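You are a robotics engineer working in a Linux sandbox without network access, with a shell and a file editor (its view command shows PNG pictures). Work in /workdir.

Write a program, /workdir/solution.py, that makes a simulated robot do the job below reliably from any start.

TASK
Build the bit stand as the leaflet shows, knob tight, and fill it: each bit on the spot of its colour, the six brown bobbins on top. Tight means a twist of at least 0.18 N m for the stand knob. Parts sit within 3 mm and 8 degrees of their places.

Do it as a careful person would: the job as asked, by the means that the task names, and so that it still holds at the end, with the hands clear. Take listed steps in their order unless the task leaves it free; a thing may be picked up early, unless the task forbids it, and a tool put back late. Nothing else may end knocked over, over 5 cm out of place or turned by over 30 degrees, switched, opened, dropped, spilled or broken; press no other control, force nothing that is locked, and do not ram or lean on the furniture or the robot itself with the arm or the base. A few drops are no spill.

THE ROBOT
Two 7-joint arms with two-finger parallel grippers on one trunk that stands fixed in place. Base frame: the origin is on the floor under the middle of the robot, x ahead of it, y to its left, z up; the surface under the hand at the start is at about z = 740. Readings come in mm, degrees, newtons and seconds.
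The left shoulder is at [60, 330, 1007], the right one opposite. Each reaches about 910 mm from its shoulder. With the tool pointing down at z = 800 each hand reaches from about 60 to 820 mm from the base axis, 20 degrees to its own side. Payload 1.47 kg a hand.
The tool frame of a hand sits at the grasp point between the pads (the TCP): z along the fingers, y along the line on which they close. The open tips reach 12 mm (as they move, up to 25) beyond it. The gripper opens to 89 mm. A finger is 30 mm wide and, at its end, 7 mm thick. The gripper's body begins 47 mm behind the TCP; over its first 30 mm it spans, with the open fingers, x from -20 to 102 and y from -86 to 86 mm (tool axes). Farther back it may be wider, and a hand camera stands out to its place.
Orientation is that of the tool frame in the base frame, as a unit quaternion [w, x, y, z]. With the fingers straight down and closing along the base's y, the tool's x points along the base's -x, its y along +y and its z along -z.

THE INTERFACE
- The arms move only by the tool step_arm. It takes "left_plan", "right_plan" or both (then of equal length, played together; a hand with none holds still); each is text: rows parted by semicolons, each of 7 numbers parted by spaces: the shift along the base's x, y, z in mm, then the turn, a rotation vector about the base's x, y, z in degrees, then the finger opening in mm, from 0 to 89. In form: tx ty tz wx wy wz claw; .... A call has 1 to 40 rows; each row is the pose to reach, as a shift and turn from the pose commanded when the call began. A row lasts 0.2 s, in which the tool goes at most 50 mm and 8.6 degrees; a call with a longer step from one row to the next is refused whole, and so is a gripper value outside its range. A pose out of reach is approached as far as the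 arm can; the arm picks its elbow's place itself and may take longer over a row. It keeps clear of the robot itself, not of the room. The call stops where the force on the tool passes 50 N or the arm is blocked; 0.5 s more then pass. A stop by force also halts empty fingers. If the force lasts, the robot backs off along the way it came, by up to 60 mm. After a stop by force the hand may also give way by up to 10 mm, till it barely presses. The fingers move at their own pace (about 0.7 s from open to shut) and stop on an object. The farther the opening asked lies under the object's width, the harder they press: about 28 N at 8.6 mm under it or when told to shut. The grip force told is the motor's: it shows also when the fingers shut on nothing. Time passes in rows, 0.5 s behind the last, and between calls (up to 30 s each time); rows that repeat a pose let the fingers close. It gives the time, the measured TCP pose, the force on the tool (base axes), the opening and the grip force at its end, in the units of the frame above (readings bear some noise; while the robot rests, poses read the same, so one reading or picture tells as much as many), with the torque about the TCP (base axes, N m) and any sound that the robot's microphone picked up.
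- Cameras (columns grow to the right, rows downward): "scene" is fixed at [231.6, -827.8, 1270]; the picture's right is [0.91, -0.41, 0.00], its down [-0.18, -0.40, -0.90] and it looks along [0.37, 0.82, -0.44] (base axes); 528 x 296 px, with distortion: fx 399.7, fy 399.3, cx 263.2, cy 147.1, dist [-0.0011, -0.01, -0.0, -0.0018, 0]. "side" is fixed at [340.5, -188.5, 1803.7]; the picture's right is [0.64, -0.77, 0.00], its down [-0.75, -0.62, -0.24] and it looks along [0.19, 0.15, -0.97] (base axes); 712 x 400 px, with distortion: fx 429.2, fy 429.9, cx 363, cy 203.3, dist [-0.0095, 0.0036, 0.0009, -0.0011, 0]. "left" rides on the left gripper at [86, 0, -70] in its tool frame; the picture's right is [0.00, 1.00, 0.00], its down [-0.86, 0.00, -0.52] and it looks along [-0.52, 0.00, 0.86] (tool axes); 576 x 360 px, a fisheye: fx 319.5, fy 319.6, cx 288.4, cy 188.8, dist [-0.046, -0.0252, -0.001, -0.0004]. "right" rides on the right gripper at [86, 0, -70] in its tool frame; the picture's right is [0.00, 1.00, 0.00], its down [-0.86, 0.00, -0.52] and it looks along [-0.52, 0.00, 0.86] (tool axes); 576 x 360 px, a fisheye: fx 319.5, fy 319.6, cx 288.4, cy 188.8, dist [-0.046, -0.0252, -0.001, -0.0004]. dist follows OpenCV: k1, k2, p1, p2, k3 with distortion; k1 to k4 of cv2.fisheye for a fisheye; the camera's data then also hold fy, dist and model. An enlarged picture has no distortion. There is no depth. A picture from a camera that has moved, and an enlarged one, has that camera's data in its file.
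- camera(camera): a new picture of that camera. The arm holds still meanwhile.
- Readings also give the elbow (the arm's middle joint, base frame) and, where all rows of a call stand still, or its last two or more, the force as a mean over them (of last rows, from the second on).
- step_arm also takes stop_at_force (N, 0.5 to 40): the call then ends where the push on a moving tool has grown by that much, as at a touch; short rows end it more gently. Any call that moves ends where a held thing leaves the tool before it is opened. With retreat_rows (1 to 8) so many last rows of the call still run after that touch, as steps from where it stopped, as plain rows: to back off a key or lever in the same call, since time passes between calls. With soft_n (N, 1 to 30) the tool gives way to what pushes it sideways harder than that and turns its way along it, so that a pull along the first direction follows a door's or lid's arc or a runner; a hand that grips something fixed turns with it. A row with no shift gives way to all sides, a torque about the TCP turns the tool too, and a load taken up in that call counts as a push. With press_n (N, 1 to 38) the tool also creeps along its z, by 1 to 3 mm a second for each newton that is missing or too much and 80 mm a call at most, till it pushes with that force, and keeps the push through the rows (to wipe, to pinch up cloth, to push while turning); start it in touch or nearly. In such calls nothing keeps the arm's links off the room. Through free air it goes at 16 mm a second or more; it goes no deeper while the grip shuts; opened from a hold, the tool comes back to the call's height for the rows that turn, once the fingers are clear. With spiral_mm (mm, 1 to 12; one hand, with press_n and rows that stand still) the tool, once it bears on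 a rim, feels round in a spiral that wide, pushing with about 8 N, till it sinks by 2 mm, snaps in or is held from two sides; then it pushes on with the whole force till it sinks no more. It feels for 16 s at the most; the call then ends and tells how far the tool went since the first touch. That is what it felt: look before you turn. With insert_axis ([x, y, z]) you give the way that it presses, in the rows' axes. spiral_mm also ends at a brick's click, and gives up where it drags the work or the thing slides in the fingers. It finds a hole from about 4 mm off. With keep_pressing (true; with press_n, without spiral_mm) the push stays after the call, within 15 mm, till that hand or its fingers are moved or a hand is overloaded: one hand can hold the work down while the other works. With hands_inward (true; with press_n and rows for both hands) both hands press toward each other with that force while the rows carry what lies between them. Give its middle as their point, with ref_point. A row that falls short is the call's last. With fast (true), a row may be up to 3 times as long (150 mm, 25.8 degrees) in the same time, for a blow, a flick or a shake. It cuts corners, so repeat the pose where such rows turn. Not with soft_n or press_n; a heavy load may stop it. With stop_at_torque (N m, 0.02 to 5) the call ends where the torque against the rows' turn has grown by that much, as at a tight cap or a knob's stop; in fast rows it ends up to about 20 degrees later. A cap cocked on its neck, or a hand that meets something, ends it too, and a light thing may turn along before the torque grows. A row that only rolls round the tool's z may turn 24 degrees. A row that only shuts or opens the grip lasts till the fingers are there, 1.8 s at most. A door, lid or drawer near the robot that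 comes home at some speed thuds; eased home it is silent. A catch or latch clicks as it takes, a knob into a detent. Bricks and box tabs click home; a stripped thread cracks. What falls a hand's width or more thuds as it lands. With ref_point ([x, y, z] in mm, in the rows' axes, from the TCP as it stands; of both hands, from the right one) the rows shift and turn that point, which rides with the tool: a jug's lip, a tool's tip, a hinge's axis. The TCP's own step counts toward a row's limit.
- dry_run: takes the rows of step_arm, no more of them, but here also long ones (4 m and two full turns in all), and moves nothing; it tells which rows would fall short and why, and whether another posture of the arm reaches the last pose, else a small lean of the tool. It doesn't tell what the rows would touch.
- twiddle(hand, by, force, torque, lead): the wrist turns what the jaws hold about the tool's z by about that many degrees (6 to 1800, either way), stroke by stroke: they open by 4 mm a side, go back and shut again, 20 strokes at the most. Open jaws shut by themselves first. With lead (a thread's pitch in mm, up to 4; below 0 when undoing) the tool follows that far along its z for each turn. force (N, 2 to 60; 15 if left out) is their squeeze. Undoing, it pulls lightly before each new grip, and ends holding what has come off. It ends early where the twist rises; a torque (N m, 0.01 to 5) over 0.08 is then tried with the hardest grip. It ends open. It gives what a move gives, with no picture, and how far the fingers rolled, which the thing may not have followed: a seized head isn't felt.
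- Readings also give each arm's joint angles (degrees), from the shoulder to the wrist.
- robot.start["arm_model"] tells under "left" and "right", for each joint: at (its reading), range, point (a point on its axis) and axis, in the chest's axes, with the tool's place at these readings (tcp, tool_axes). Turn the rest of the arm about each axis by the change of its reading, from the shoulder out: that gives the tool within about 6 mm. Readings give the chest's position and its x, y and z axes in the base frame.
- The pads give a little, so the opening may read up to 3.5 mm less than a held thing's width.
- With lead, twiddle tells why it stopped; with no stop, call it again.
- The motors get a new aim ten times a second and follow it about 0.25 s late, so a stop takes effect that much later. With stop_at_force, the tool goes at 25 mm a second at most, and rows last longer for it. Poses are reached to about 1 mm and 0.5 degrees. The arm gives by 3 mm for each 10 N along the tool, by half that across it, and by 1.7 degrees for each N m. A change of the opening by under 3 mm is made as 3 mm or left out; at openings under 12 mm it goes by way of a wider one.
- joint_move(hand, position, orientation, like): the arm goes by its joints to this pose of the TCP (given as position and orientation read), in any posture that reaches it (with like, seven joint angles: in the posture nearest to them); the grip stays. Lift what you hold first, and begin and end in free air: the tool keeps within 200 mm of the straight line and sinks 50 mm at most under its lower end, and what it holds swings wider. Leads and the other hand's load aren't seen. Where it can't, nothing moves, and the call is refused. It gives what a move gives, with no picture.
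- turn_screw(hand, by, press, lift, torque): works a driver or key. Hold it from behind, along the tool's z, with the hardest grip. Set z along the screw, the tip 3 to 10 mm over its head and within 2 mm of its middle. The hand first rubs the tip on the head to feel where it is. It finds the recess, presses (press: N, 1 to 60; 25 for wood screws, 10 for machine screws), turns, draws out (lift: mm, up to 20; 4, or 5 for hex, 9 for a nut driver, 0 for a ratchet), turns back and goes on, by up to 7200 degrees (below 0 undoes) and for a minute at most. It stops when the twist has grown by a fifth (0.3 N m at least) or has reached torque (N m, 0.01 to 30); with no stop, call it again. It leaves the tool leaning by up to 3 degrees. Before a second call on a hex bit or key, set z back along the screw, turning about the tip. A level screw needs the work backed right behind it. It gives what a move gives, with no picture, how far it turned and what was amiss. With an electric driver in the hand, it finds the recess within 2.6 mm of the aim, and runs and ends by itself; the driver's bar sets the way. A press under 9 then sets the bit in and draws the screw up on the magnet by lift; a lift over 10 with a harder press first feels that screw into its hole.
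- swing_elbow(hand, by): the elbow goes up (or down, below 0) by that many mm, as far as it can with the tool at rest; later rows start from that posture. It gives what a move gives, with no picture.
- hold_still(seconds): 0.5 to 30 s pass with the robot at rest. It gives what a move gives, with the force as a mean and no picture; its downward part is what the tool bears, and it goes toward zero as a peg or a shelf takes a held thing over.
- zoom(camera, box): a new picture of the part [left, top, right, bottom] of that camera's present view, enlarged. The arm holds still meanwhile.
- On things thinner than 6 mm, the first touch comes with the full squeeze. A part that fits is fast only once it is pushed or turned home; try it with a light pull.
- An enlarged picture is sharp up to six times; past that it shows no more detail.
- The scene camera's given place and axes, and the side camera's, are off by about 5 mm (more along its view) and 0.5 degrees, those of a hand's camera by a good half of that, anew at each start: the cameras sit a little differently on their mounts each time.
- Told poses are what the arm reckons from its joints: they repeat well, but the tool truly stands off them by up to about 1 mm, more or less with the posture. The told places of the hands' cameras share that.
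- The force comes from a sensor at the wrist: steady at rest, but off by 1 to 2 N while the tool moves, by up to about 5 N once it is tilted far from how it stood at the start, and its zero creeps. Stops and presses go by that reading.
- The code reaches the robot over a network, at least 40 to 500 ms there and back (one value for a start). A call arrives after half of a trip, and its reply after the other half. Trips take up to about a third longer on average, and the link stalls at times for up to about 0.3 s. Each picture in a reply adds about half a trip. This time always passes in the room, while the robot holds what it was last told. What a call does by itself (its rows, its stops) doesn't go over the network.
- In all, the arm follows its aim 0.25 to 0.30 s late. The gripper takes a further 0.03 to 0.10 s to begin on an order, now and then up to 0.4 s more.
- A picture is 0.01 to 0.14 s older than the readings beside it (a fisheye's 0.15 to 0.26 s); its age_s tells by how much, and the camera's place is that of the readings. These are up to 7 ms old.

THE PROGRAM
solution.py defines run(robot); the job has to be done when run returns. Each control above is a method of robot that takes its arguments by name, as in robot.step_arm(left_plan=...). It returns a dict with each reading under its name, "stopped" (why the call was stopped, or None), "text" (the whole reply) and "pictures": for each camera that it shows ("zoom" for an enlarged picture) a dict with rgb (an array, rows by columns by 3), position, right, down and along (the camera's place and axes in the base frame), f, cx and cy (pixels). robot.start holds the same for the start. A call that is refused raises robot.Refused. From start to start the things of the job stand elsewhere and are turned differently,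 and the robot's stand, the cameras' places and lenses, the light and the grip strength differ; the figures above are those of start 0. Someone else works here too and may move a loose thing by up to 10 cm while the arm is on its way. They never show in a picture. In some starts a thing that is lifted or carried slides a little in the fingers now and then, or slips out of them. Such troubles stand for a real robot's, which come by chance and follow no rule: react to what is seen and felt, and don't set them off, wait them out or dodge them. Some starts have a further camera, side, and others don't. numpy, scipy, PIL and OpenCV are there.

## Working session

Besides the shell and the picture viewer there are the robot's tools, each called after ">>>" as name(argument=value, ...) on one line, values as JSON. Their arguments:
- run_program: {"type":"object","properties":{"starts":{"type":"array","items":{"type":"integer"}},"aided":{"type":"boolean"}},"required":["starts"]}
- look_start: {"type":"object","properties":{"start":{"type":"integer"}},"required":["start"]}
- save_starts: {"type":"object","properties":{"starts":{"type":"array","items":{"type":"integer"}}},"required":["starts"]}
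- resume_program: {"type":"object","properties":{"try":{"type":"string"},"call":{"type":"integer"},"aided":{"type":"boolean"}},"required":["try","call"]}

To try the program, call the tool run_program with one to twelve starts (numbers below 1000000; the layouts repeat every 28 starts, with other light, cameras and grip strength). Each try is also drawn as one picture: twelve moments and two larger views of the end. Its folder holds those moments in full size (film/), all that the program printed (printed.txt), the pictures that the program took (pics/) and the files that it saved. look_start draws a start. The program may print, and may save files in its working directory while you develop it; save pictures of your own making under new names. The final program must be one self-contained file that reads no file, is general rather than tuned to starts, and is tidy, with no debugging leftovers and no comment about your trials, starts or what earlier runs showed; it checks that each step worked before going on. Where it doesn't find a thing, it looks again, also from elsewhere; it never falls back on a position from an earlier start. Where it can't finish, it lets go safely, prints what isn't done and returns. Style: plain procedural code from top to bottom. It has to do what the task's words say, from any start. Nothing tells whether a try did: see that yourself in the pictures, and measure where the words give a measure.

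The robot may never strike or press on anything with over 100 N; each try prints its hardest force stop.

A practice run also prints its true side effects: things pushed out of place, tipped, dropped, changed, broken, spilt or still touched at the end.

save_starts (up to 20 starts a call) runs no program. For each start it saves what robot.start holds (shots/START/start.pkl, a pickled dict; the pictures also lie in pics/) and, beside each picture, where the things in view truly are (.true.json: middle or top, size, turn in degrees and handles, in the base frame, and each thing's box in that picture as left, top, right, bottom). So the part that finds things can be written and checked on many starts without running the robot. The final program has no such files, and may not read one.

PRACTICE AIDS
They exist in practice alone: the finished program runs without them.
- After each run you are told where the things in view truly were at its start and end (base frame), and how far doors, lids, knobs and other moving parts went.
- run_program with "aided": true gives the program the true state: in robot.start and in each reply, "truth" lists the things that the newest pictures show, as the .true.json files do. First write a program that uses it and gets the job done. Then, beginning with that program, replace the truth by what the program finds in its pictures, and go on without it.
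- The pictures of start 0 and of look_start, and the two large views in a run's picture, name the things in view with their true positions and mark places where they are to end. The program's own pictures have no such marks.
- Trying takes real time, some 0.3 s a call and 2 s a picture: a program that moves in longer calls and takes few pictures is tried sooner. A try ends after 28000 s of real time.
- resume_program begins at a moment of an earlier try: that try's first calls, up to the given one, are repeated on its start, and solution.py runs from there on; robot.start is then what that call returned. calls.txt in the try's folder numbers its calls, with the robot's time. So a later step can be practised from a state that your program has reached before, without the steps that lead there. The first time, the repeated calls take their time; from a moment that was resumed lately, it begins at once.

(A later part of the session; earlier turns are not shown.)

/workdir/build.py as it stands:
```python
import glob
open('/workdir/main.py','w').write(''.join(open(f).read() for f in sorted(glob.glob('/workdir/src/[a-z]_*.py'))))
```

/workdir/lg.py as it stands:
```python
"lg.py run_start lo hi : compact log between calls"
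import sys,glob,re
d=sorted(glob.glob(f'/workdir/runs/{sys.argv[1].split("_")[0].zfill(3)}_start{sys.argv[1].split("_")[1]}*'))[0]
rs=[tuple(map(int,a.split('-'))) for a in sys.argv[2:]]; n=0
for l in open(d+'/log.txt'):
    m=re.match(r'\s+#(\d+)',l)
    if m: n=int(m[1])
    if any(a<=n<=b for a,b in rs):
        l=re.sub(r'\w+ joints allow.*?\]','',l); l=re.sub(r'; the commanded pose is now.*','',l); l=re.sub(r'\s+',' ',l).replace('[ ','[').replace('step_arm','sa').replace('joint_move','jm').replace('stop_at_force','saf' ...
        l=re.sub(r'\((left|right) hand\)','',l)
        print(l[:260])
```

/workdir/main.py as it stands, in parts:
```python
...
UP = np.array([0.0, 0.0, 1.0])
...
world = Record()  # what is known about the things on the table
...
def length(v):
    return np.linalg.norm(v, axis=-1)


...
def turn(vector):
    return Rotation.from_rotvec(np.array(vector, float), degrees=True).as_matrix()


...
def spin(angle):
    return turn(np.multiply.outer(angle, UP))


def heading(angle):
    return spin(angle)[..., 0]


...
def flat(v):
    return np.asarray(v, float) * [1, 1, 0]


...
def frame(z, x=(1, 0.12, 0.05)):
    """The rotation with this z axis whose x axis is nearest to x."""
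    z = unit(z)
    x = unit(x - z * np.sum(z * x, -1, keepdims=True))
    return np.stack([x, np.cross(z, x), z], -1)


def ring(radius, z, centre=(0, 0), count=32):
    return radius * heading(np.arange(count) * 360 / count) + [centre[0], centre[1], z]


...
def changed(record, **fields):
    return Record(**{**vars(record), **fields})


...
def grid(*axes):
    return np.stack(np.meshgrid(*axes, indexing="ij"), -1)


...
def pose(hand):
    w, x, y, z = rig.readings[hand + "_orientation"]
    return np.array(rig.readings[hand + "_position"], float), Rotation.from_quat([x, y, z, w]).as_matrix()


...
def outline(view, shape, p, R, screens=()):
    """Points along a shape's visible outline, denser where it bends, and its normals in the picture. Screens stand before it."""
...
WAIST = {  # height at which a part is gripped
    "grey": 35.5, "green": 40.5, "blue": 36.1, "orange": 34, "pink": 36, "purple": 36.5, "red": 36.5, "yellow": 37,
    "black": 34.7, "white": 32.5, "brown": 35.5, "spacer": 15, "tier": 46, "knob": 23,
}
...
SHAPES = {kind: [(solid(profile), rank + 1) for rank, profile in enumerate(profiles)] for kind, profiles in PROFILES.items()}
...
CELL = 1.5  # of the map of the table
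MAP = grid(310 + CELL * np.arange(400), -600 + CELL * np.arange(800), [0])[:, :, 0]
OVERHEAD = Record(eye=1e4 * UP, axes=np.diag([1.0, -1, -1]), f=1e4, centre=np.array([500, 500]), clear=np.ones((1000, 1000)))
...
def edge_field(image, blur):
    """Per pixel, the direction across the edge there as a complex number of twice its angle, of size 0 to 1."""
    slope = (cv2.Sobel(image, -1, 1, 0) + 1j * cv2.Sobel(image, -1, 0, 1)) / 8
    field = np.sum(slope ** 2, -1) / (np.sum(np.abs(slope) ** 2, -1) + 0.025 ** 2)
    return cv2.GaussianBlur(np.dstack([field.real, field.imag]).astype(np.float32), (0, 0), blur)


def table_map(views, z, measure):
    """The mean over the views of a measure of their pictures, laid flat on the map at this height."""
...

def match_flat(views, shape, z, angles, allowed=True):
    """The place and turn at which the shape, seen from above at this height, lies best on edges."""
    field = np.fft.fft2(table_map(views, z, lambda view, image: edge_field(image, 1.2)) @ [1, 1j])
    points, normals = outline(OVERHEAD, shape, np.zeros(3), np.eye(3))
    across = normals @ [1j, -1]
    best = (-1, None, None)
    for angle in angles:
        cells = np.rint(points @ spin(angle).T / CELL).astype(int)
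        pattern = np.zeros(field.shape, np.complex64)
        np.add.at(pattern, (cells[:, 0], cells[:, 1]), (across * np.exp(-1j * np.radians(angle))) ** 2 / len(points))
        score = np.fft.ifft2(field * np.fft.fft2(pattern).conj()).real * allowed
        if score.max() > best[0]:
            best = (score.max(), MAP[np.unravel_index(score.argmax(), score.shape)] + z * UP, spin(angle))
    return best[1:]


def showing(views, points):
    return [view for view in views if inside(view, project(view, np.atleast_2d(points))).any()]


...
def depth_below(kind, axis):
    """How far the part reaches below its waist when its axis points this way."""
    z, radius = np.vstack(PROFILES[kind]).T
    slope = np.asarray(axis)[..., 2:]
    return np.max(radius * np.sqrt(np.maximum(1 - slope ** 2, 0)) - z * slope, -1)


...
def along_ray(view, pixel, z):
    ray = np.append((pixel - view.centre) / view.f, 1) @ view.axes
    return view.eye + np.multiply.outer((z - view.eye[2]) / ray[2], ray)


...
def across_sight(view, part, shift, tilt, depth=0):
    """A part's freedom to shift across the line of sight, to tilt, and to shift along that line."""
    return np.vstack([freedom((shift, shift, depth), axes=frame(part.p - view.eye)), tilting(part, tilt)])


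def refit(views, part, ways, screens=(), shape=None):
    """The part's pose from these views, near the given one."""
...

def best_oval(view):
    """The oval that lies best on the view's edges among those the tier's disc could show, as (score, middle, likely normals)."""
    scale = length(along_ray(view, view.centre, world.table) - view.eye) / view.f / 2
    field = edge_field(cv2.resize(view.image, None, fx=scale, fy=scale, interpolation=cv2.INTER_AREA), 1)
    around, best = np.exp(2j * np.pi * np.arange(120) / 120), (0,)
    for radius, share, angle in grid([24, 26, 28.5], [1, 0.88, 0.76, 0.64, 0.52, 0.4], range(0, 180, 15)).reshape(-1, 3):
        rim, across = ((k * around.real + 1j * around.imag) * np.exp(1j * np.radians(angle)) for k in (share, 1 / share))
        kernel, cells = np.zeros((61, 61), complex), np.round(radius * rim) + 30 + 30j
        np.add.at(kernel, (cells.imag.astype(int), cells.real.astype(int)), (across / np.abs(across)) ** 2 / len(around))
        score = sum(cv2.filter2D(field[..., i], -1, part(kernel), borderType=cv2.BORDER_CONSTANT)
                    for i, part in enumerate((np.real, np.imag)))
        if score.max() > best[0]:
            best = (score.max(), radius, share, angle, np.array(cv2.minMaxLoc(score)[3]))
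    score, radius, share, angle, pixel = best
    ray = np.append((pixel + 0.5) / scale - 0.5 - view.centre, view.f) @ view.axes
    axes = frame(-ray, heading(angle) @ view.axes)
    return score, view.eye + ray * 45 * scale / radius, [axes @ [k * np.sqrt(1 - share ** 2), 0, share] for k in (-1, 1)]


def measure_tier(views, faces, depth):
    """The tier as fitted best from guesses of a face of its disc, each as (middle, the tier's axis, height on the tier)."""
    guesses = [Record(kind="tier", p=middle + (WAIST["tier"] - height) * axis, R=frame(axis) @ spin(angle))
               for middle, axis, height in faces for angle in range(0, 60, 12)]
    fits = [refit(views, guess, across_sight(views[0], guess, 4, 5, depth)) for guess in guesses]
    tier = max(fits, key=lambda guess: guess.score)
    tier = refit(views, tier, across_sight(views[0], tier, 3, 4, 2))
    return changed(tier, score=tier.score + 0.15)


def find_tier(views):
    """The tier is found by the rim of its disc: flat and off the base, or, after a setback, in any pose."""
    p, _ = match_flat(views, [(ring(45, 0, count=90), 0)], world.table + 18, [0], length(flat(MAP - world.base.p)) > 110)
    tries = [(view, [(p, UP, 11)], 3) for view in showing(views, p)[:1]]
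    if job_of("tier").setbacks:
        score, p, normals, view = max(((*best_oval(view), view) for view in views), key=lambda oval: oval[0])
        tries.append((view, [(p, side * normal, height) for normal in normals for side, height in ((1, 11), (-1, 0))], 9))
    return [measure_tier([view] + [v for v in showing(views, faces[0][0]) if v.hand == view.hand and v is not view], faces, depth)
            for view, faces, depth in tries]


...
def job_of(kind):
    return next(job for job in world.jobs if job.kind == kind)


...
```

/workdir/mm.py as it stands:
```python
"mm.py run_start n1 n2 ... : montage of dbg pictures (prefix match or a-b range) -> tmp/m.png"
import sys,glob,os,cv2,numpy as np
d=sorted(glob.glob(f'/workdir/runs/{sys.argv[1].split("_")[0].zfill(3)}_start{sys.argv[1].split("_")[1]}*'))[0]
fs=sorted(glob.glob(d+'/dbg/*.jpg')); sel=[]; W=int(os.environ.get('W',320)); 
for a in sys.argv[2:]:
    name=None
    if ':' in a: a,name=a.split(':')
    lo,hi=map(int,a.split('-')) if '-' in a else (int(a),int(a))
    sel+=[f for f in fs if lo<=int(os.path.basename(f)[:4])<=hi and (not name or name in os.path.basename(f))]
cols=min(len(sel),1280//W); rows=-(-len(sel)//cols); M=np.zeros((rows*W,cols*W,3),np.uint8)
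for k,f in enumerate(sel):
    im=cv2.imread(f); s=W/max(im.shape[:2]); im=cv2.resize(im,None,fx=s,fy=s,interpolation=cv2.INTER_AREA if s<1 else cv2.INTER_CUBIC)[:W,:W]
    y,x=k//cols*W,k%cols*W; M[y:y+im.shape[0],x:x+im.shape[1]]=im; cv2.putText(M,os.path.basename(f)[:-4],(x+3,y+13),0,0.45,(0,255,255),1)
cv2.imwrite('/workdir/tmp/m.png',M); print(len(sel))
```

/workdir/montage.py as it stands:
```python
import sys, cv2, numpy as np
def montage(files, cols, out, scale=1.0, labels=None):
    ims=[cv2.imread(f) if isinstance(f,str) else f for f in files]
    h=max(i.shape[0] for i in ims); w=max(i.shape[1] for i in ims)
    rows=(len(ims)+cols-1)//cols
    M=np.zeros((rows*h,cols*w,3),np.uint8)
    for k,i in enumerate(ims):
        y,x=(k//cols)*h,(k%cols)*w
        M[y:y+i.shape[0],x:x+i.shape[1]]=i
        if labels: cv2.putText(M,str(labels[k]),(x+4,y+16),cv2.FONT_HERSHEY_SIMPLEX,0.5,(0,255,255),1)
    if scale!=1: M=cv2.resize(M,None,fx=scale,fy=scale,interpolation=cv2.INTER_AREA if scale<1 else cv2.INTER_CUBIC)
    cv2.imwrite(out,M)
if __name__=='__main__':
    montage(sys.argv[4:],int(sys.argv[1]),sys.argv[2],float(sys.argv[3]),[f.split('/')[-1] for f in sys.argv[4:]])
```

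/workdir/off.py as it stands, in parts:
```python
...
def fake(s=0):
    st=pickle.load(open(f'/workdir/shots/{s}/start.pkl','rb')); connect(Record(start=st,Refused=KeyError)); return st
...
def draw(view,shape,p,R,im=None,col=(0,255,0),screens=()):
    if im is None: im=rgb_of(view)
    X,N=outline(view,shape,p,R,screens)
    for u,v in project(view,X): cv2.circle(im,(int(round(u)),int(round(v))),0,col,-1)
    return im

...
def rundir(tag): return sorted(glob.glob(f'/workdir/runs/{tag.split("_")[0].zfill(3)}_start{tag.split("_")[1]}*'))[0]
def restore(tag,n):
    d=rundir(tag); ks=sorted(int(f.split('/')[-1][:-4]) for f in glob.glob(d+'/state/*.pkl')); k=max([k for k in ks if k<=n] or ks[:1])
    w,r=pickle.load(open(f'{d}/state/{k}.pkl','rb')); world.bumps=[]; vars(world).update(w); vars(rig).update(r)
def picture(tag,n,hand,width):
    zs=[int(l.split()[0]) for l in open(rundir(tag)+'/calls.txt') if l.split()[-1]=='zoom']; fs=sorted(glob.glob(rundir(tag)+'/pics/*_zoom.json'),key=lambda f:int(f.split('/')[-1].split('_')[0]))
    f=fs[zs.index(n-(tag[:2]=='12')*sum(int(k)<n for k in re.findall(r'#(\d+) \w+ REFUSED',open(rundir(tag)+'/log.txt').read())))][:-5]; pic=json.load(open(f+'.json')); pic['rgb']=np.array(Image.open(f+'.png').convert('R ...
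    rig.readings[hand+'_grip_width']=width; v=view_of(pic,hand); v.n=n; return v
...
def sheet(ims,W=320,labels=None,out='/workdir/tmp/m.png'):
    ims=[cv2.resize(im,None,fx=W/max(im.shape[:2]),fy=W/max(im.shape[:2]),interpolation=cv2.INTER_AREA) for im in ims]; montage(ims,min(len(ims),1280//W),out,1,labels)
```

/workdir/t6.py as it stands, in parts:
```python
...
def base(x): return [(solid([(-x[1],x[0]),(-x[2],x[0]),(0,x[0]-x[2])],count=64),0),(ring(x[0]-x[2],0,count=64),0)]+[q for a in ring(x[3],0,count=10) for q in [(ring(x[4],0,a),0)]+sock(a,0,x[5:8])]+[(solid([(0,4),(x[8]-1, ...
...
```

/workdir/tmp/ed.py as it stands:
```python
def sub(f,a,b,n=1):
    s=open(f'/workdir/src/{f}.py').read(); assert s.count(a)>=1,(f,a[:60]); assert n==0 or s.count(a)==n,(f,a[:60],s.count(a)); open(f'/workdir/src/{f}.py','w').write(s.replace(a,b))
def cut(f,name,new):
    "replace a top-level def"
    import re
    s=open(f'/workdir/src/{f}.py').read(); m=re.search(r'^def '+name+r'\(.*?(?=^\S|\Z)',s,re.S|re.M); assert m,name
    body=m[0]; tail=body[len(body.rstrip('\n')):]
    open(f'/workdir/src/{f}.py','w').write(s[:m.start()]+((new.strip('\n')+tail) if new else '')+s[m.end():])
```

View /workdir/tmp/m.png

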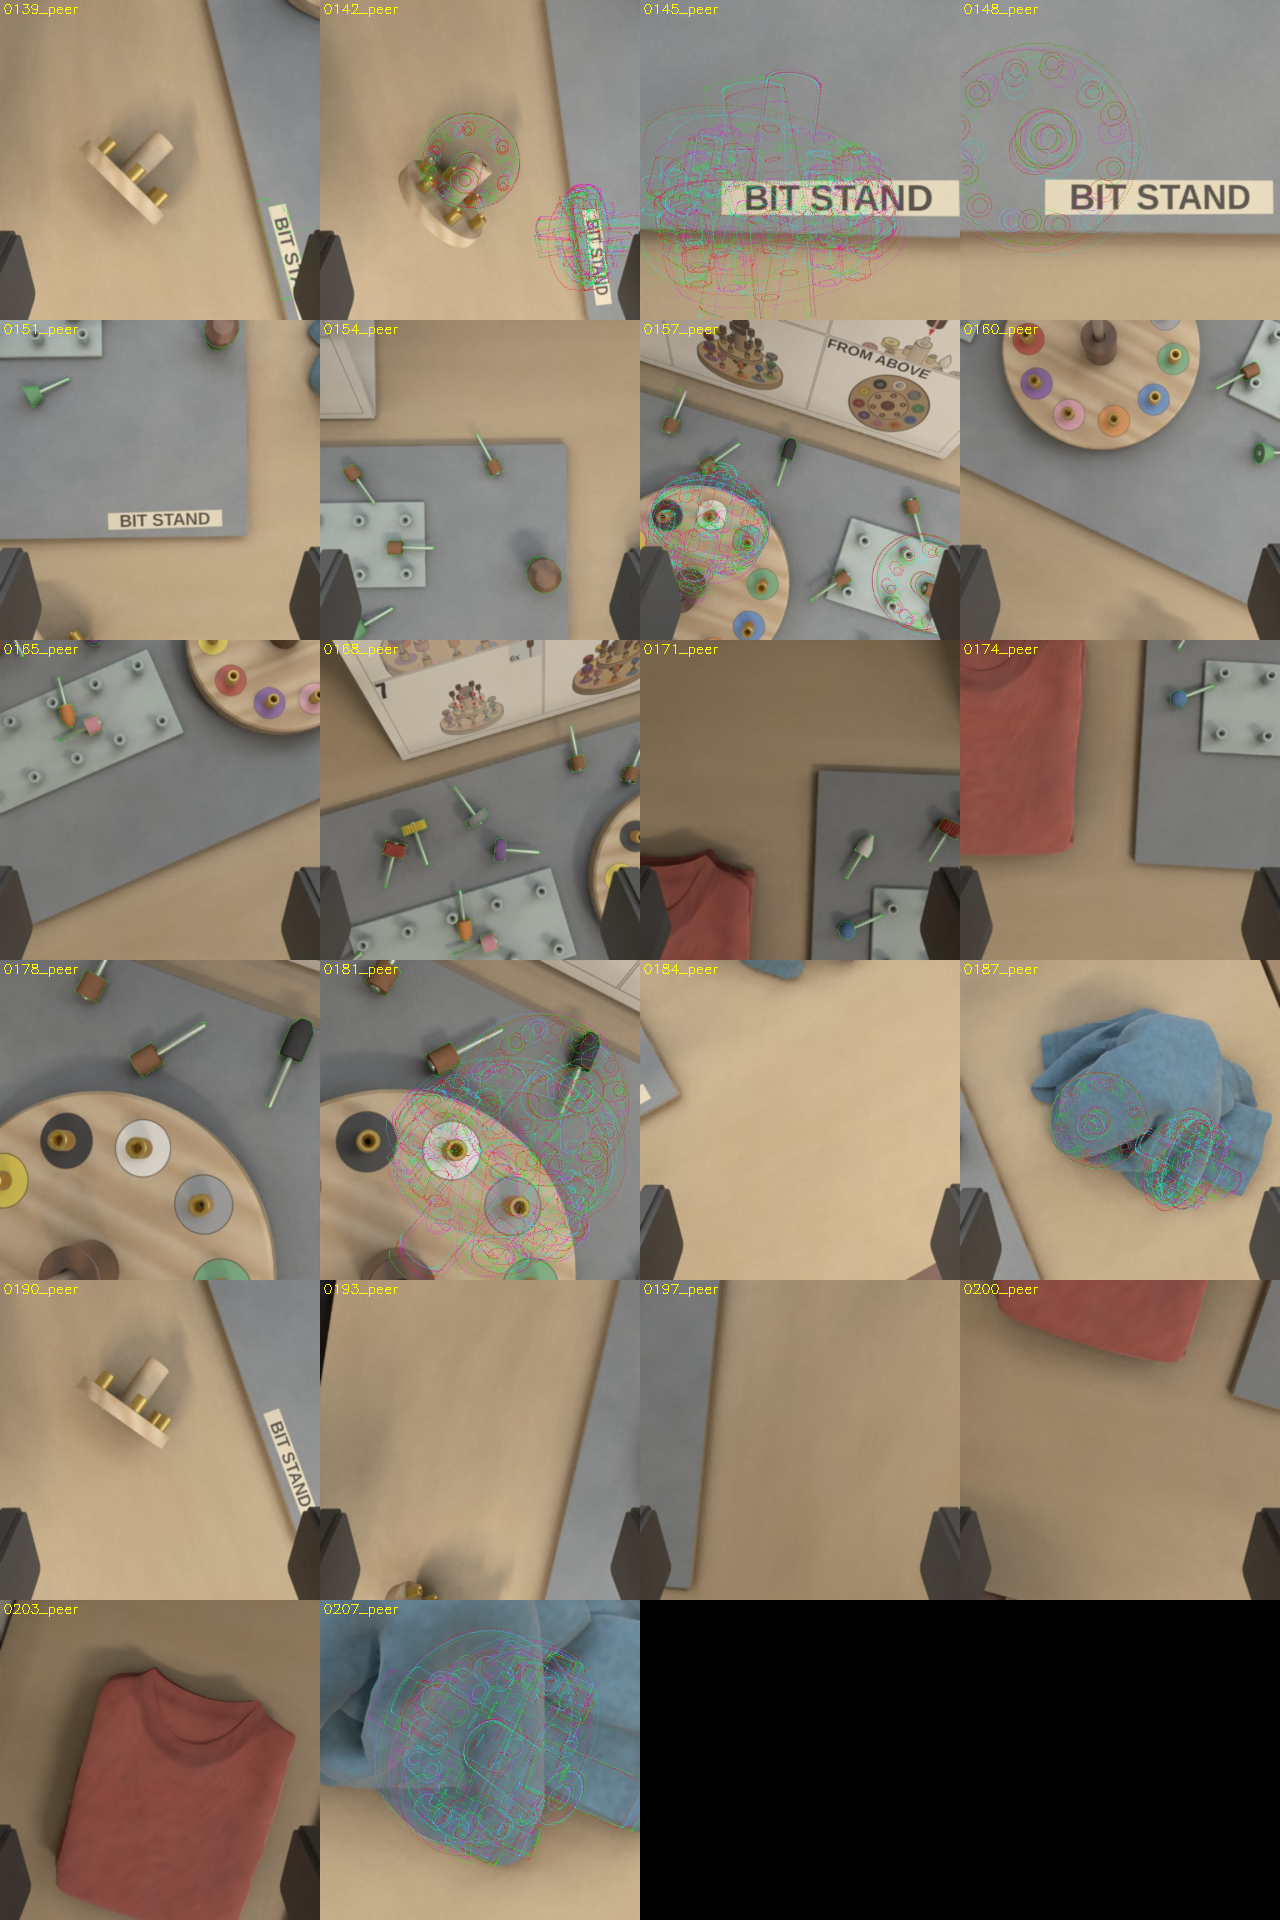

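```bash
cd /workdir/tmp; cat > e76.py <<'EOF'
from ed import *
cut('e_scene','match_flat','''
def match(spectrum, cells, across, allowed=True):
    """How well and where (row, column) an outline lies best on an edge field; its cells and normals are complex numbers."""
    pattern = np.zeros(spectrum.shape, np.complex64)
    np.add.at(pattern, (np.rint(cells.imag).astype(int), np.rint(cells.real).astype(int)), across ** 2 / len(cells))
    score = np.fft.ifft2(spectrum * np.fft.fft2(pattern).conj()).real * allowed
    return score.max(), np.unravel_index(score.argmax(), score.shape)


def match_flat(views, shape, z, angles, allowed=True):
    """The place and turn at which the shape, seen from above at this height, lies best on edges."""
    spectrum = np.fft.fft2(table_map(views, z, lambda view, image: edge_field(image, 1.2)) @ [1, 1j])
    points, normals = outline(OVERHEAD, shape, np.zeros(3), np.eye(3))
    cells, across = points @ [1j, 1, 0] / CELL, normals @ [1j, -1]
    matches = [match(spectrum, cells * phase, across * phase, allowed) for phase in np.exp(-1j * np.radians(angles))]
    best = np.argmax([score for score, _ in matches])
    return MAP[matches[best][1]] + z * UP, spin(angles[best])
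''')
cut('e_scene','best_oval','''
def match_tier(view):
    """The tier in the pose, of all there are, in which its outline lies best on the view's edges."""
    scale = length(along_ray(view, view.centre, world.table) - view.eye) / view.f / 2
    field = edge_field(cv2.resize(view.image, None, fx=scale, fy=scale, interpolation=cv2.INTER_AREA), 1) @ [1, 1j]
    spectrum, matches = np.fft.fft2(field.astype(np.complex64), [32 * (side // 32 + 2) for side in field.shape]), []
    (disc, _), hub = SHAPES["tier"][:2]
    for tilt in range(0, 181, 15):
        R = turn([0, tilt, 0])
        points, normals = outline(OVERHEAD, [(disc, 1 if tilt < 90 else 3), hub], np.zeros(3), R)
        for size, angle in grid([0.52, 0.57, 0.63, 0.69], range(0, 360, 15 if tilt % 180 else 360)).reshape(-1, 2):
            phase = np.exp(1j * np.radians(angle))
            matches.append((*match(spectrum, points @ [1, -1j, 0] * size * phase, normals @ [1, 1j] * phase), size, angle, R))
    score, cell, size, angle, R = max(matches, key=lambda entry: entry[0])
    ray = np.append((np.flip(cell) + 0.5) / scale - 0.5 - view.centre, view.f) @ view.axes
    R = frame(ray, heading(angle) @ view.axes) @ OVERHEAD.axes @ R
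    return Record(kind="tier", p=view.eye + ray * scale / size, R=R, score=score, view=view)
''')
cut('e_scene','measure_tier','''
def measure_tier(views, guess, depth):
    """The tier's pose near a guess from one of these views, which may be this far off along the line of sight."""
    views = [guess.view] + [view for view in showing(views, guess.p) if view.hand == guess.view.hand and view is not guess.view]
    ways = across_sight(guess.view, guess, 4, 5, depth)
    fits = [refit(views, changed(guess, R=guess.R @ spin(angle)), ways) for angle in range(0, 60, 12)]
    tier = max(fits, key=lambda tier: tier.score)
    tier = refit(views, tier, across_sight(guess.view, tier, 3, 4, 2))
    return changed(tier, score=tier.score + 0.15)
''')
cut('e_scene','find_tier','''
def find_tier(views):
    """The tier is looked for flat and off the base, by the rim of its disc; after a setback, also in any other pose."""
    p, R = match_flat(views, [(ring(45, 0, count=90), 0)], world.table + 18, [0], length(flat(MAP - world.base.p)) > 110)
    found = [measure_tier(views, Record(kind="tier", p=p + (WAIST["tier"] - 11) * UP, R=R, view=view), 3)
             for view in showing(views, p)[:1]]
    if job_of("tier").setbacks and not any(tier.score > 0.75 for tier in found):
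        found += [measure_tier(views, guess, 9) for guess in sorted(map(match_tier, views), key=lambda guess: -guess.score)[:3]]
    return [tier for tier in found if tier.p[2] - depth_below("tier", tier.R[:, 2]) > world.table - 20]
''')
EOF
python e76.py; cd ..; python build.py; cat > t66.py <<'EOF'
from off import *
import sys
L,R_='left','right'
sets=[('24_16',1037,[(1037,R_),(1040,R_)]),('24_16',1037,[(1045,L),(1048,L)]),('24_16',1037,[(1052,R_),(1055,R_),(1058,R_),(1061,R_),(1065,L),(1068,L),(1071,L),(1074,L)]),
 ('26_22',135,[(139,R_),(142,R_)]),('26_22',135,[(184,R_),(187,R_),(190,R_),(193,R_),(197,L),(200,L),(203,L)]),('26_22',135,[(145,R_),(148,R_)]),('26_22',135,[(151,R_),(154,R_),(157,R_),(160,R_),(165,L),(168,L),(171,L),(174,L)])]
for tag,a,b in (('26_23',134,146),('26_23',177,185),('26_16',221,227),('26_21',170,182)):
    ns=[]; hand=None
    for l in open(rundir(tag)+'/log.txt'):
        m=re.match(r'\s*#(\d+) jm ([lr])',l)
        if m and a<int(m[1])<b and glob.glob(rundir(tag)+'/dbg/%04d_peer.jpg'%(int(m[1])+2)): ns.append((int(m[1])+2,L if m[2]=='l' else R_))
    sets.append((tag,a,ns[:2]))
ims=[]
for tag,n0,s in sets:
    fake(int(tag[3:])); restore(tag,n0); job_of('tier').setbacks=1
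    vs=[picture(tag,n,h,88.7) for n,h in s]
    t=time.time()
    if '-v' in sys.argv:
      for v in vs:
        o=match_tier(v); print('   ',v.n,'%.2f'%o.score,o.p,o.R[:,2])
    t=time.time()
    r=find_tier(vs); print(tag,s[0],' | '.join(f'{x.p} {x.R[:,2]} {x.score:.2f}' for x in r),'%.1fs'%(time.time()-t))
    x=max(r,key=lambda x:x.score)
    ims+=[draw(v,SHAPES['tier'],x.p,x.R) for v in showing(vs,x.p)[:1]]
sheet(ims,320)
EOF
python t66.py -v
```

```text
    1037 0.45 [565.27  70.03 778.26] [-0.32  0.02 -0.95]
    1040 0.51 [623.29   1.65 739.87] [ 0.07 -0.87 -0.49]
24_16 (1037, 'right') [576.63  96.05 793.85] [ 0.13 -0.2   0.97] 0.45 | [556.04  93.13 756.5 ] [-0.44  0.23 -0.87] 0.72 2.2s
    1045 0.73 [579.58 111.67 793.06] [ 0.26  0.9  -0.36]
    1048 0.50 [582.22 116.65 764.7 ] [ 0.2   0.85 -0.49]
24_16 (1045, 'left') [574.41 102.26 794.15] [0.04 0.08 1.  ] 0.39 | [581.92 114.69 768.4 ] [ 0.25  0.81 -0.54] 0.85 | [581.92 114.68 768.4 ] [ 0.25  0.81 -0.54] 0.85 2.8s
    1052 0.37 [ 511.31 -372.35  782.05] [ 1.   -0.08 -0.06]
    1055 0.43 [ 665.4  -234.48  782.33] [-0.44  0.57 -0.69]
    1058 0.50 [731.12 -75.7  782.31] [-0.98 -0.02 -0.2 ]
    1061 0.49 [527.17 -40.05 781.81] [-0.52  0.29 -0.8 ]
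    1065 0.52 [579.13 115.73 783.15] [ 0.37  0.86 -0.35]
    1068 0.51 [554.17  41.6  782.54] [-0.34 -0.94  0.03]
    1071 0.45 [619.94 225.79 753.3 ] [-0.11 -0.73 -0.67]
    1074 0.38 [500.14 240.02 782.95] [0.99 0.04 0.13]
24_16 (1052, 'right') [ 683.21 -198.57  791.7 ] [-0.    0.11  0.99] 0.42 | [582.12 114.8  767.73] [ 0.25  0.81 -0.54] 0.82 | [555.3   43.27 788.78] [-0.36 -0.9   0.23] 0.45 | [725.78 -72.82 790.62] [-0.95 -0.   -0.3 ] 0.52 7.4s
    139 0.46 [ 381.79 -217.9   784.86] [0.83 0.54 0.13]
    142 0.39 [ 362.5  -195.28  783.77] [-0.6   0.73 -0.32]
26_22 (139, 'right') [ 374.27 -218.95  789.56] [-0.05 -0.06  1.  ] 0.35 | [ 382.49 -217.36  784.29] [0.83 0.56 0.03] 0.77 | [ 360.31 -198.07  778.96] [-0.61  0.73 -0.32] 0.40 2.8s
    184 0.29 [ 194.68 -630.25  755.11] [ 0.15  0.74 -0.66]
    187 0.50 [ 608.07 -542.87  836.72] [-0.22  0.19 -0.96]
    190 0.44 [ 378.72 -228.63  753.05] [ 0.14 -0.12 -0.98]
    193 0.41 [ 493.89 -121.22  777.42] [0.96 0.05 0.26]
    197 0.36 [488.83 102.72 782.9 ] [0.93 0.19 0.32]
    200 0.37 [510.91 303.19 742.92] [-0.03 -0.93  0.36]
    203 0.45 [635.85 491.48 783.16] [-0.43 -0.07 -0.9 ]
26_22 (184, 'right') [ 613.49 -531.21  792.37] [-0.05  0.01  1.  ] 0.40 | [ 610.93 -541.06  827.26] [-0.26  0.24 -0.94] 0.49 | [647.92 492.16 761.76] [-0.24 -0.01 -0.97] 0.44 | [ 377.26 -225.92  738.18] [ 0.15 -0.2  -0.97] 0.39 6.0s
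    145 0.39 [ 501.73 -305.82  787.04] [1.   0.   0.07]
    148 0.39 [ 501.   -289.99  779.44] [1.   0.03 0.07]
26_22 (145, 'right') [ 504.56 -281.32  797.14] [ 0. -0.  1.] 0.26 | [ 508.9  -307.67  791.87] [ 1.    0.02 -0.02] 0.44 | [ 508.48 -292.52  778.98] [ 1.    0.01 -0.02] 0.43 3.4s
    151 0.36 [ 506.77 -277.08  783.07] [ 1.   -0.   -0.06]
    154 0.42 [ 787.33 -260.54  782.46] [ 0.93  0.07 -0.37]
    157 0.49 [650.54 -48.47 812.46] [-0.98 -0.   -0.21]
    160 0.51 [526.28 -44.82 812.26] [-0.7   0.19 -0.69]
    165 0.45 [612.29 -12.21 754.04] [ 0.59 -0.8  -0.08]
    168 0.45 [735.94 131.52 836.53] [-1.    0.03  0.03]
    171 0.43 [660.87 305.54 782.67] [ 0.08 -0.99  0.13]
    174 0.43 [592.91 306.47 783.32] [ 0.02 -0.99  0.15]
26_22 (151, 'right') [ 680.22 -246.59  788.89] [-0.04 -0.06  1.  ] 0.40 | [524.97 -42.03 812.9 ] [-0.73  0.2  -0.66] 0.52 | [653.59 -47.57 807.66] [-0.97  0.07 -0.25] 0.51 | [732.5  130.12 866.72] [-0.99 -0.   -0.11] 0.44 6.5sTraceback (most recent call last):
  File "/workdir/t66.py", line 21, in <module>
    r=find_tier(vs); print(tag,s[0],' | '.join(f'{x.p} {x.R[:,2]} {x.score:.2f}' for x in r),'%.1fs'%(time.time()-t))
  File "/workdir/main.py", line 933, in find_tier
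    p, R = match_flat(views, [(ring(45, 0, count=90), 0)], world.table + 18, [0], length(flat(MAP - world.base.p)) > 110)
           ~~~~~~~~~~^^^^^^^^^^^^^^^^^^^^^^^^^^^^^^^^^^^^^^^^^^^^^^^^^^^^^^^^^^^^^^^^^^^^^^^^^^^^^^^^^^^^^^^^^^^^^^^^^^^^
  File "/workdir/main.py", line 647, in match_flat
    spectrum = np.fft.fft2(table_map(views, z, lambda view, image: edge_field(image, 1.2)) @ [1, 1j])
                           ~~~~~~~~~~~~~~~~~~~~~~~~~~~~~~~~~~~~~~~~~~~~~~~~~~~~~~~~~~~~~~~~^~~~~~~~~
TypeError: unsupported operand type(s) for @: 'float' and 'list'
```

```bash
cd /workdir/tmp; cat > e77.py <<'EOF'
from ed import *
sub('e_scene','''        found += [measure_tier(views, guess, 9) for guess in sorted(map(match_tier, views), key=lambda guess: -guess.score)[:3]]
''','''        guesses = sorted(map(match_tier, views), key=lambda guess: -guess.score)[:5]
        found += [tier for tier in (measure_tier(views, guess, 9) for guess in guesses) if tier.score > 0.58]
''')
EOF
python e77.py; cd ..; python build.py; grep -n "=== \|STAGED" runs/026_start23/log.txt | head -20; ls runs/026_start23/dbg | tail -32 | tr '\n' ' ';  python lg.py 26_23 140-178 | cut -c1-180
```

```text
59:=== spacer call 67 t116 real 151 cpu 19
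130:STAGED [ 431.39 -110.97  801.5 ] [ 0.43 -0.74 -0.52]
131:=== tier call 134 t276 real 362 cpu 26
230:=== tier call 177 t390 real 477 cpu 43
287:=== tier call 185 t408 real 497 cpu 49
343:=== tier call 192 t424 real 518 cpu 56
398:=== tier call 198 t440 real 537 cpu 62
453:=== tier call 204 t455 real 559 cpu 69
0085_look_at.jpg 0091_find_rod.jpg 0094_find_rod.jpg 0097_look_at.jpg 0106_look_at.jpg 0111_peer.jpg 0114_peer.jpg 0119_look_at.jpg 0125_look_at.jpg 0139_peer.jpg 0143_peer.jpg 0147_peer.jpg 0151_peer.jpg 0158_look_at.jpg 0164_look_at.jpg 0170_look_at.jpg 0181_peer.jpg 0185_peer.jpg 0189_peer.jpg 0192_peer.jpg 0195_peer.jpg 0198_peer.jpg 0201_peer.jpg 0204_peer.jpg 0207_peer.jpg 0210_peer.jpg 0216_look_at.jpg 0222_look_at.jpg 0227_find_rod.jpg 0230_find_rod.jpg 0233_look_at.jpg 0242_look_at.jpg  #140 jm r t290 p[393. -141. 993.1] w88.7 g0.0 F[0.3 -0.2 -0.8] M0.01 J[30 -15 -1 128 0 70 0] 
 #141 jm r t293 p[361.4 -61.1 974.9] w88.7 g0.0 F[-0.2 0.2 -1.2] M0.0 J[58 -11 6 134 -46 70 115] 
 fit measure_tier n[139, 143] d[1. -2.1 -3.78] t[3.27 -0.8 -4.73] s0.21 
 fit measure_tier n[139, 143] d[1.54 -0.18 -0.75] t[1.12 0.33 1.39] s0.21 
 fit measure_tier n[139, 143] d[1.71 -0.21 -0.27] t[0.51 0.08 -2.58] s0.21 
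 fit measure_tier n[139, 143] d[2.02 -0.93 -3.43] t[2.23 0.56 0.17] s0.21 
 fit measure_tier n[139, 143] d[1.33 -2.61 -1.97] t[3.98 -1.03 -1.32] s0.21 
 fit measure_tier n[139, 143] d[0.59 0.2 -0.63] t[-0.7 0.71 -0.21] s0.21 
 fit measure_tier n[139, 143] d[-4.69 4.2 -4.66] t[-1.92 -2.09 3.35] s0.23 
 fit measure_tier n[139, 143] d[-2.67 -2.17 4.54] t[0.26 -0.28 6.36] s0.22 
 fit measure_tier n[139, 143] d[-1.76 -1.2 4.35] t[1.08 -0.18 3.43] s0.23 
 fit measure_tier n[139, 143] d[-5.17 4.63 -5.31] t[-1.81 -2.71 2.73] s0.24 
 fit measure_tier n[139, 143] d[-4.79 4.95 -4.78] t[-0.47 -3.52 -0.61] s0.24 
 fit measure_tier n[139, 143] d[-0.9 3.87 -1.82] t[-0.53 -3.28 -0.37] s0.42 
 fit measure_tier n[139, 143] d[-0.92 3.94 -2. ] t[-1.06 -2.9 0.63] s0.43 
 fit measure_tier n[139, 143] d[-0.88 3.84 -1.72] t[-0.94 -3.05 0.32] s0.41 
 fit measure_tier n[139, 143] d[-0.87 3.83 -1.67] t[-0.71 -3.22 -0.09] s0.42 
 fit measure_tier n[139, 143] d[-0.89 3.89 -1.86] t[-0.91 -3.04 0.33] s0.42 
 fit measure_tier n[139, 143] d[3.29 -0.18 -4.85] t[3.07 0.58 3.74] s0.30 
 fit measure_tier n[139, 143] d[3.24 -0.24 -4.99] t[1.85 2.27 1.96] s0.31 
 fit measure_tier n[139, 143] d[3.31 -0.19 -4.98] t[2.33 1.71 2.68] s0.30 
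 fit measure_tier n[139, 143] d[3.33 -0.17 -4.84] t[2.45 1.35 3.07] s0.30 
 fit measure_tier n[139, 143] d[3.32 -0.18 -4.79] t[-0.03 4.55 -0.14] s0.31 
 fit measure_tier n[139, 143] d[-0.58 -0.28 -1.63] t[2.13 1.65 2.9 ] s0.62 
 fit measure_tier n[139, 143] d[-0.58 -0.26 -1.64] t[-0.22 4.74 -0.16] s0.63 
 fit measure_tier n[139, 143] d[-0.58 -0.26 -1.63] t[0.7 3.53 1.03] s0.60 
 fit measure_tier n[139, 143] d[-0.59 -0.24 -1.61] t[1.41 2.63 1.93] s0.62 
 fit measure_tier n[139, 143] d[-0.56 -0.23 -1.65] t[1.39 2.65 1.87] s0.61 
 fit measure_tier n[139, 143] d[0. -0. -0.01] t[-0.27 0.32 -0.31] s0.63 
 stock 6.7s tier78@429,-98,756/-0.6 
 #144 jm r t305 p[389.6 -129.7 994.1] w88.7 g0.1 F[-0.5 -0.1 -1.2] M0.0 J[29 -16 3 128 0 69 0] 
 #145 jm r t308 p[443.2 -189.1 974.8] w88.7 g0.1 F[-0.1 0. -1.1] M0.01 J[4 -11 -5 135 46 68 -114] 
 #148 jm r t313 p[388.2 -124.4 992.9] w88.7 g0.1 F[-0.3 0.1 -1. ] M0.01 J[34 -15 -2 128 -1 70 1] 
 #149 jm r t317 p[358.3 -49.2 974.6] w88.7 g0.0 F[-0.3 0. -0.6] M0.02 J[62 -9 3 133 -48 71 116] 
 fit measure_tier n[147, 151] d[-1.02 1.31 -0.45] t[-0.57 -0.87 -2.51] s0.13 
 fit measure_tier n[147, 151] d[2.74 -1.18 0.7 ] t[2.94 -3.2 2.44] s0.14 
 fit measure_tier n[147, 151] d[3.85 -0.74 -0.56] t[1.74 -0.35 0.61] s0.14 
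 fit measure_tier n[147, 151] d[2.71 -0.6 0.51] t[1.67 -2.27 -3.53] s0.13 
 fit measure_tier n[147, 151] d[2.49 -1.23 0.09] t[2.81 -3.19 -0.41] s0.14 
 fit measure_tier n[147, 151] d[0.38 1.02 1.65] t[-0.61 -2.48 -0.01] s0.13 
 fit measure_tier n[147, 151] d[1.7 2.77 -5.35] t[3.25 6.04 0.16] s0.15 
 fit measure_tier n[147, 151] d[-0.91 0.61 -5.59] t[2.21 5.81 2.03] s0.15 
 fit measure_tier n[147, 151] d[1.5 -3.27 2.52] t[0.11 3.76 0.83] s0.15 
 fit measure_tier n[147, 151] d[-3.51 3.5 -5.69] t[2.29 0.97 -1.13] s0.16 
 fit measure_tier n[147, 151] d[0.83 0.45 1.73] t[6.24 3.51 -4.18] s0.16 
 fit measure_tier n[147, 151] d[-4.62 3.46 -1.52] t[2.47 2.72 -1.25] s0.33 
 fit measure_tier n[147, 151] d[-4.62 3.47 -1.56] t[2.26 2.9 -0.95] s0.33 
 fit measure_tier n[147, 151] d[-4.62 3.47 -1.56] t[2.11 3.02 -0.74] s0.34 
 fit measure_tier n[147, 151] d[-4.62 3.5 -1.69] t[1.82 3.27 -0.31] s0.33 
 fit measure_tier n[147, 151] d[-4.62 3.48 -1.59] t[1.26 3.69 0.44] s0.34 
 fit measure_tier n[147, 151] d[0.26 -1.93 1.34] t[-2.27 -2.41 -2.02] s0.23 
 fit measure_tier n[147, 151] d[0.24 -1.96 1.4 ] t[-2.79 -1.78 -2.61] s0.24 
 fit measure_tier n[147, 151] d[0.29 -1.91 1.3 ] t[-2. -2.64 -1.69] s0.23 
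 fit measure_tier n[147, 151] d[0.32 -1.89 1.68] t[0.3 -5.79 1.22] s0.23 
 fit measure_tier n[147, 151] d[0.29 -1.92 1.59] t[-3.45 -1.2 -3.08] s0.24 
 fit measure_tier n[147, 151] d[4.03 -2.65 -2.31] t[-1. -4.33 -0.16] s0.50 
 fit measure_tier n[147, 151] d[4. -2.67 -2.31] t[-1.9 -3.26 -1.12] s0.51 
 fit measure_tier n[147, 151] d[3.99 -2.68 -2.29] t[-2.31 -2.77 -1.57] s0.50 
 fit measure_tier n[147, 151] d[3.98 -2.6 -2.24] t[-3.21 -1.59 -2.62] s0.52 
 fit measure_tier n[147, 151] d[4.02 -2.62 -2.29] t[-0.3 -5.13 0.57] s0.52 
 fit measure_tier n[147, 151] d[-0. -0.03 -0.01] t[0.04 -0.09 0.09] s0.52 
 stock 9.3s tier67@429,-99,756/-0.6 
 plan_fitting 0.3s <kind=tier p=[428.77 -98.61 756.05] R=[-0.5 0.62 -0.6 ] score=0.67> [[left, right], None] 
 plan_shifting 0.6s [left, <kind=tier p=[-0. -34.35 46.3 ] R=[0. -1. 0.] touch=[-17.15 -29.7 -34.35]>, [449.7 -86.43 808.37], z[-0.08 -0.73 -0.68]] 
 #152 sa l3 t328 p[450.3 495.9 1014.7] w28.6 g0.0 F[-0.1 0.4 0.4] M0.01 J[-33 -5 -4 116 25 79 64] 
 #153 jm r t330 p[458.8 -270.4 1006.8] w88.7 g0.1 F[-0.6 0.2 -0.6] M0.02 J[13 -10 1 121 -11 75 89] 
 #154 jm r t333 p[450.1 -493.9 1015.5] w88.7 g0.0 F[-0.3 0.2 -0.9] M-0.01 J[-32 -5 -4 116 25 79 64] 
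 #155 jm l t335 p[436.7 -72.2 974.7] w28.6 g0.0 F[-0.1 -0.2 0.4] M0.03 J[30 4 6 123 61 46 21] 
 #156 sa l6 {'saf': 5} t342 p[438.3 -70.3 833.7] w28.6 g0.0 F[-0.7 0. 0.1] M0.1 J[32 20 5 124 78 39 -2] 
 fit measured n[158] d[2.33 5.08 0. ] t[2.39 -1.94 2.09] s0.55 
 fit measured n[158] d[1.42 3.04 -1.23] t[3.48 -2.95 2.95] s0.63 
 fit measured n[158] d[1.02 2.16 0. ] t[-0.84 0.94 -0.63] s0.55 
 plan_fitting 0.3s <kind=tier p=[431.21 -93.41 756.06] R=[-0.51 0.63 -0.59] score=0.67> [[left, right], None] 
 plan_shifting 0.7s [left, <kind=tier p=[-0. -34.35 46.3 ] R=[0. -1. 0.] touch=[-17.15 -29.7 -34.35]>, [449.83 -82.87 809.59], z[-0.03 -0.69 -0.72]] 
 #159 sa l6 t348 p[438.4 -70.9 975.3] w28.6 g0.0 F[0. 0.1 -0.2] M0.03 J[32 4 4 122 61 47 21] 
 #160 sa l3 t350 p[438.4 -70.8 975.2] w28.6 g0.1 F[-0.2 0.1 -0.2] M0.05 J[32 4 4 122 61 47 21] 
 #161 jm l t351 p[437.7 -67.9 975.4] w28.6 g0.0 F[-0.3 0.1 -0.1] M0.04 J[33 2 4 124 59 42 25] 
 #162 sa l6 {'saf': 5} t357 p[438.8 -68.1 835.4] w28.6 g0.0 F[-0.1 -0.2 0.7] M0.04 J[35 18 3 125 79 34 0] 
 fit measured n[164] d[-0.45 -0.26 0. ] t[0.33 -0.41 0.1 ] s0.57 
 fit measured n[164] d[-1.3 -2.32 -1.26] t[1.13 -1.08 0.74] s0.63 
 fit measured n[164] d[0. -0.04 0. ] t[-0.02 0.02 0.03] s0.58 
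 #165 sa l1 t360 p[437.2 -68.4 835.3] w28.6 g0.0 F[-0.3 -0.4 0.7] M0.06 J[36 18 3 125 79 34 0] 
 #166 sa l13 {'saf': 3} t364 p[449.9 -83.5 808.7] w28.6 g0.1 F[-0.5 -0.4 0.1] M0.07 J[36 24 4 120 81 33 -2] 
 #167 sa l3 t366 p[448.8 -83.9 809.5] w24.8 g27.8 F[0.2 -0.2 0.1] M0.03 J[36 24 4 121 81 33 -3] 
 #168 sa l2 t367 p[430.8 -60.5 849. ] w24.8 g27.8 F[0.1 -0.5 -0.5] M0.0 J[35 15 3 128 77 34 2] 
 fit check_grip n[170] d[0.17 0.35 -0.64] t[0.65 -1.05 0.43] s0.55 
 fit check_grip n[170] d[-1.48 -3.48 -2.08] t[0.89 -0.62 0.77] s0.62 
 grip <kind=tier p=[-0.3 -34.79 45.79] R=[0.01 -1. 0. ] touch=[-17.15 -29.7 -34.35] hand=left> 
 #171 sa l6 t372 p[430.3 -60.5 975.2] w24.8 g27.9 F[-0.5 -0.2 -0.3] M0.06 J[34 0 2 126 59 42 25] 
 #172 jm l t376 p[446. -1.8 975.4] w24.8 g27.6 F[-0.3 0.4 -0.9] M0.06 J[22 4 -2 126 71 65 147] 
 #173 sa l6 {'saf': 5} t383 p[445. -3.2 809.6] w24.8 g28.0 F[0. -0.3 -0.9] M0.01 J[18 25 3 126 82 58 125] 
 #174 sa l9 {'saf': 2} t386 p[445.4 -2.5 795.9] w24.8 g28.8 F[0. 0.8 0.5] M0.05 J[18 27 3 125 83 58 123] STOP row 9 : touch; the commanded pose now lies on the row's line, as far a
 #175 sa l3 t387 p[445.3 -2.5 795.8] w28.6 g0.5 F[-0.3 0.6 0.2] M0.08 J[18 27 3 125 83 58 123] 
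 #176 sa l1 t388 p[450.5 27.6 813.5] w28.6 g0.4 F[-0.3 0.1 0. ] M0.06 J[15 24 2 127 79 61 124] 
 #177 sa l6 t390 p[449.4 27.9 974.6] w28.6 g0.0 F[-0.4 0.1 0. ] M0.08 J[15 3 1 128 69 68 146] 
=== tier call 177 t390 real 477 cpu 43 
 #178 jm l t393 p[450.1 495.2 1015.2] w28.6 g0.1 F[-0.3 -0.2 0.1] M0.05 J[-28 -5 -8 116 25 79 64] 
```

```bash
cd /workdir; W=320 python mm.py 26_23 135-185
```

```text
9
```

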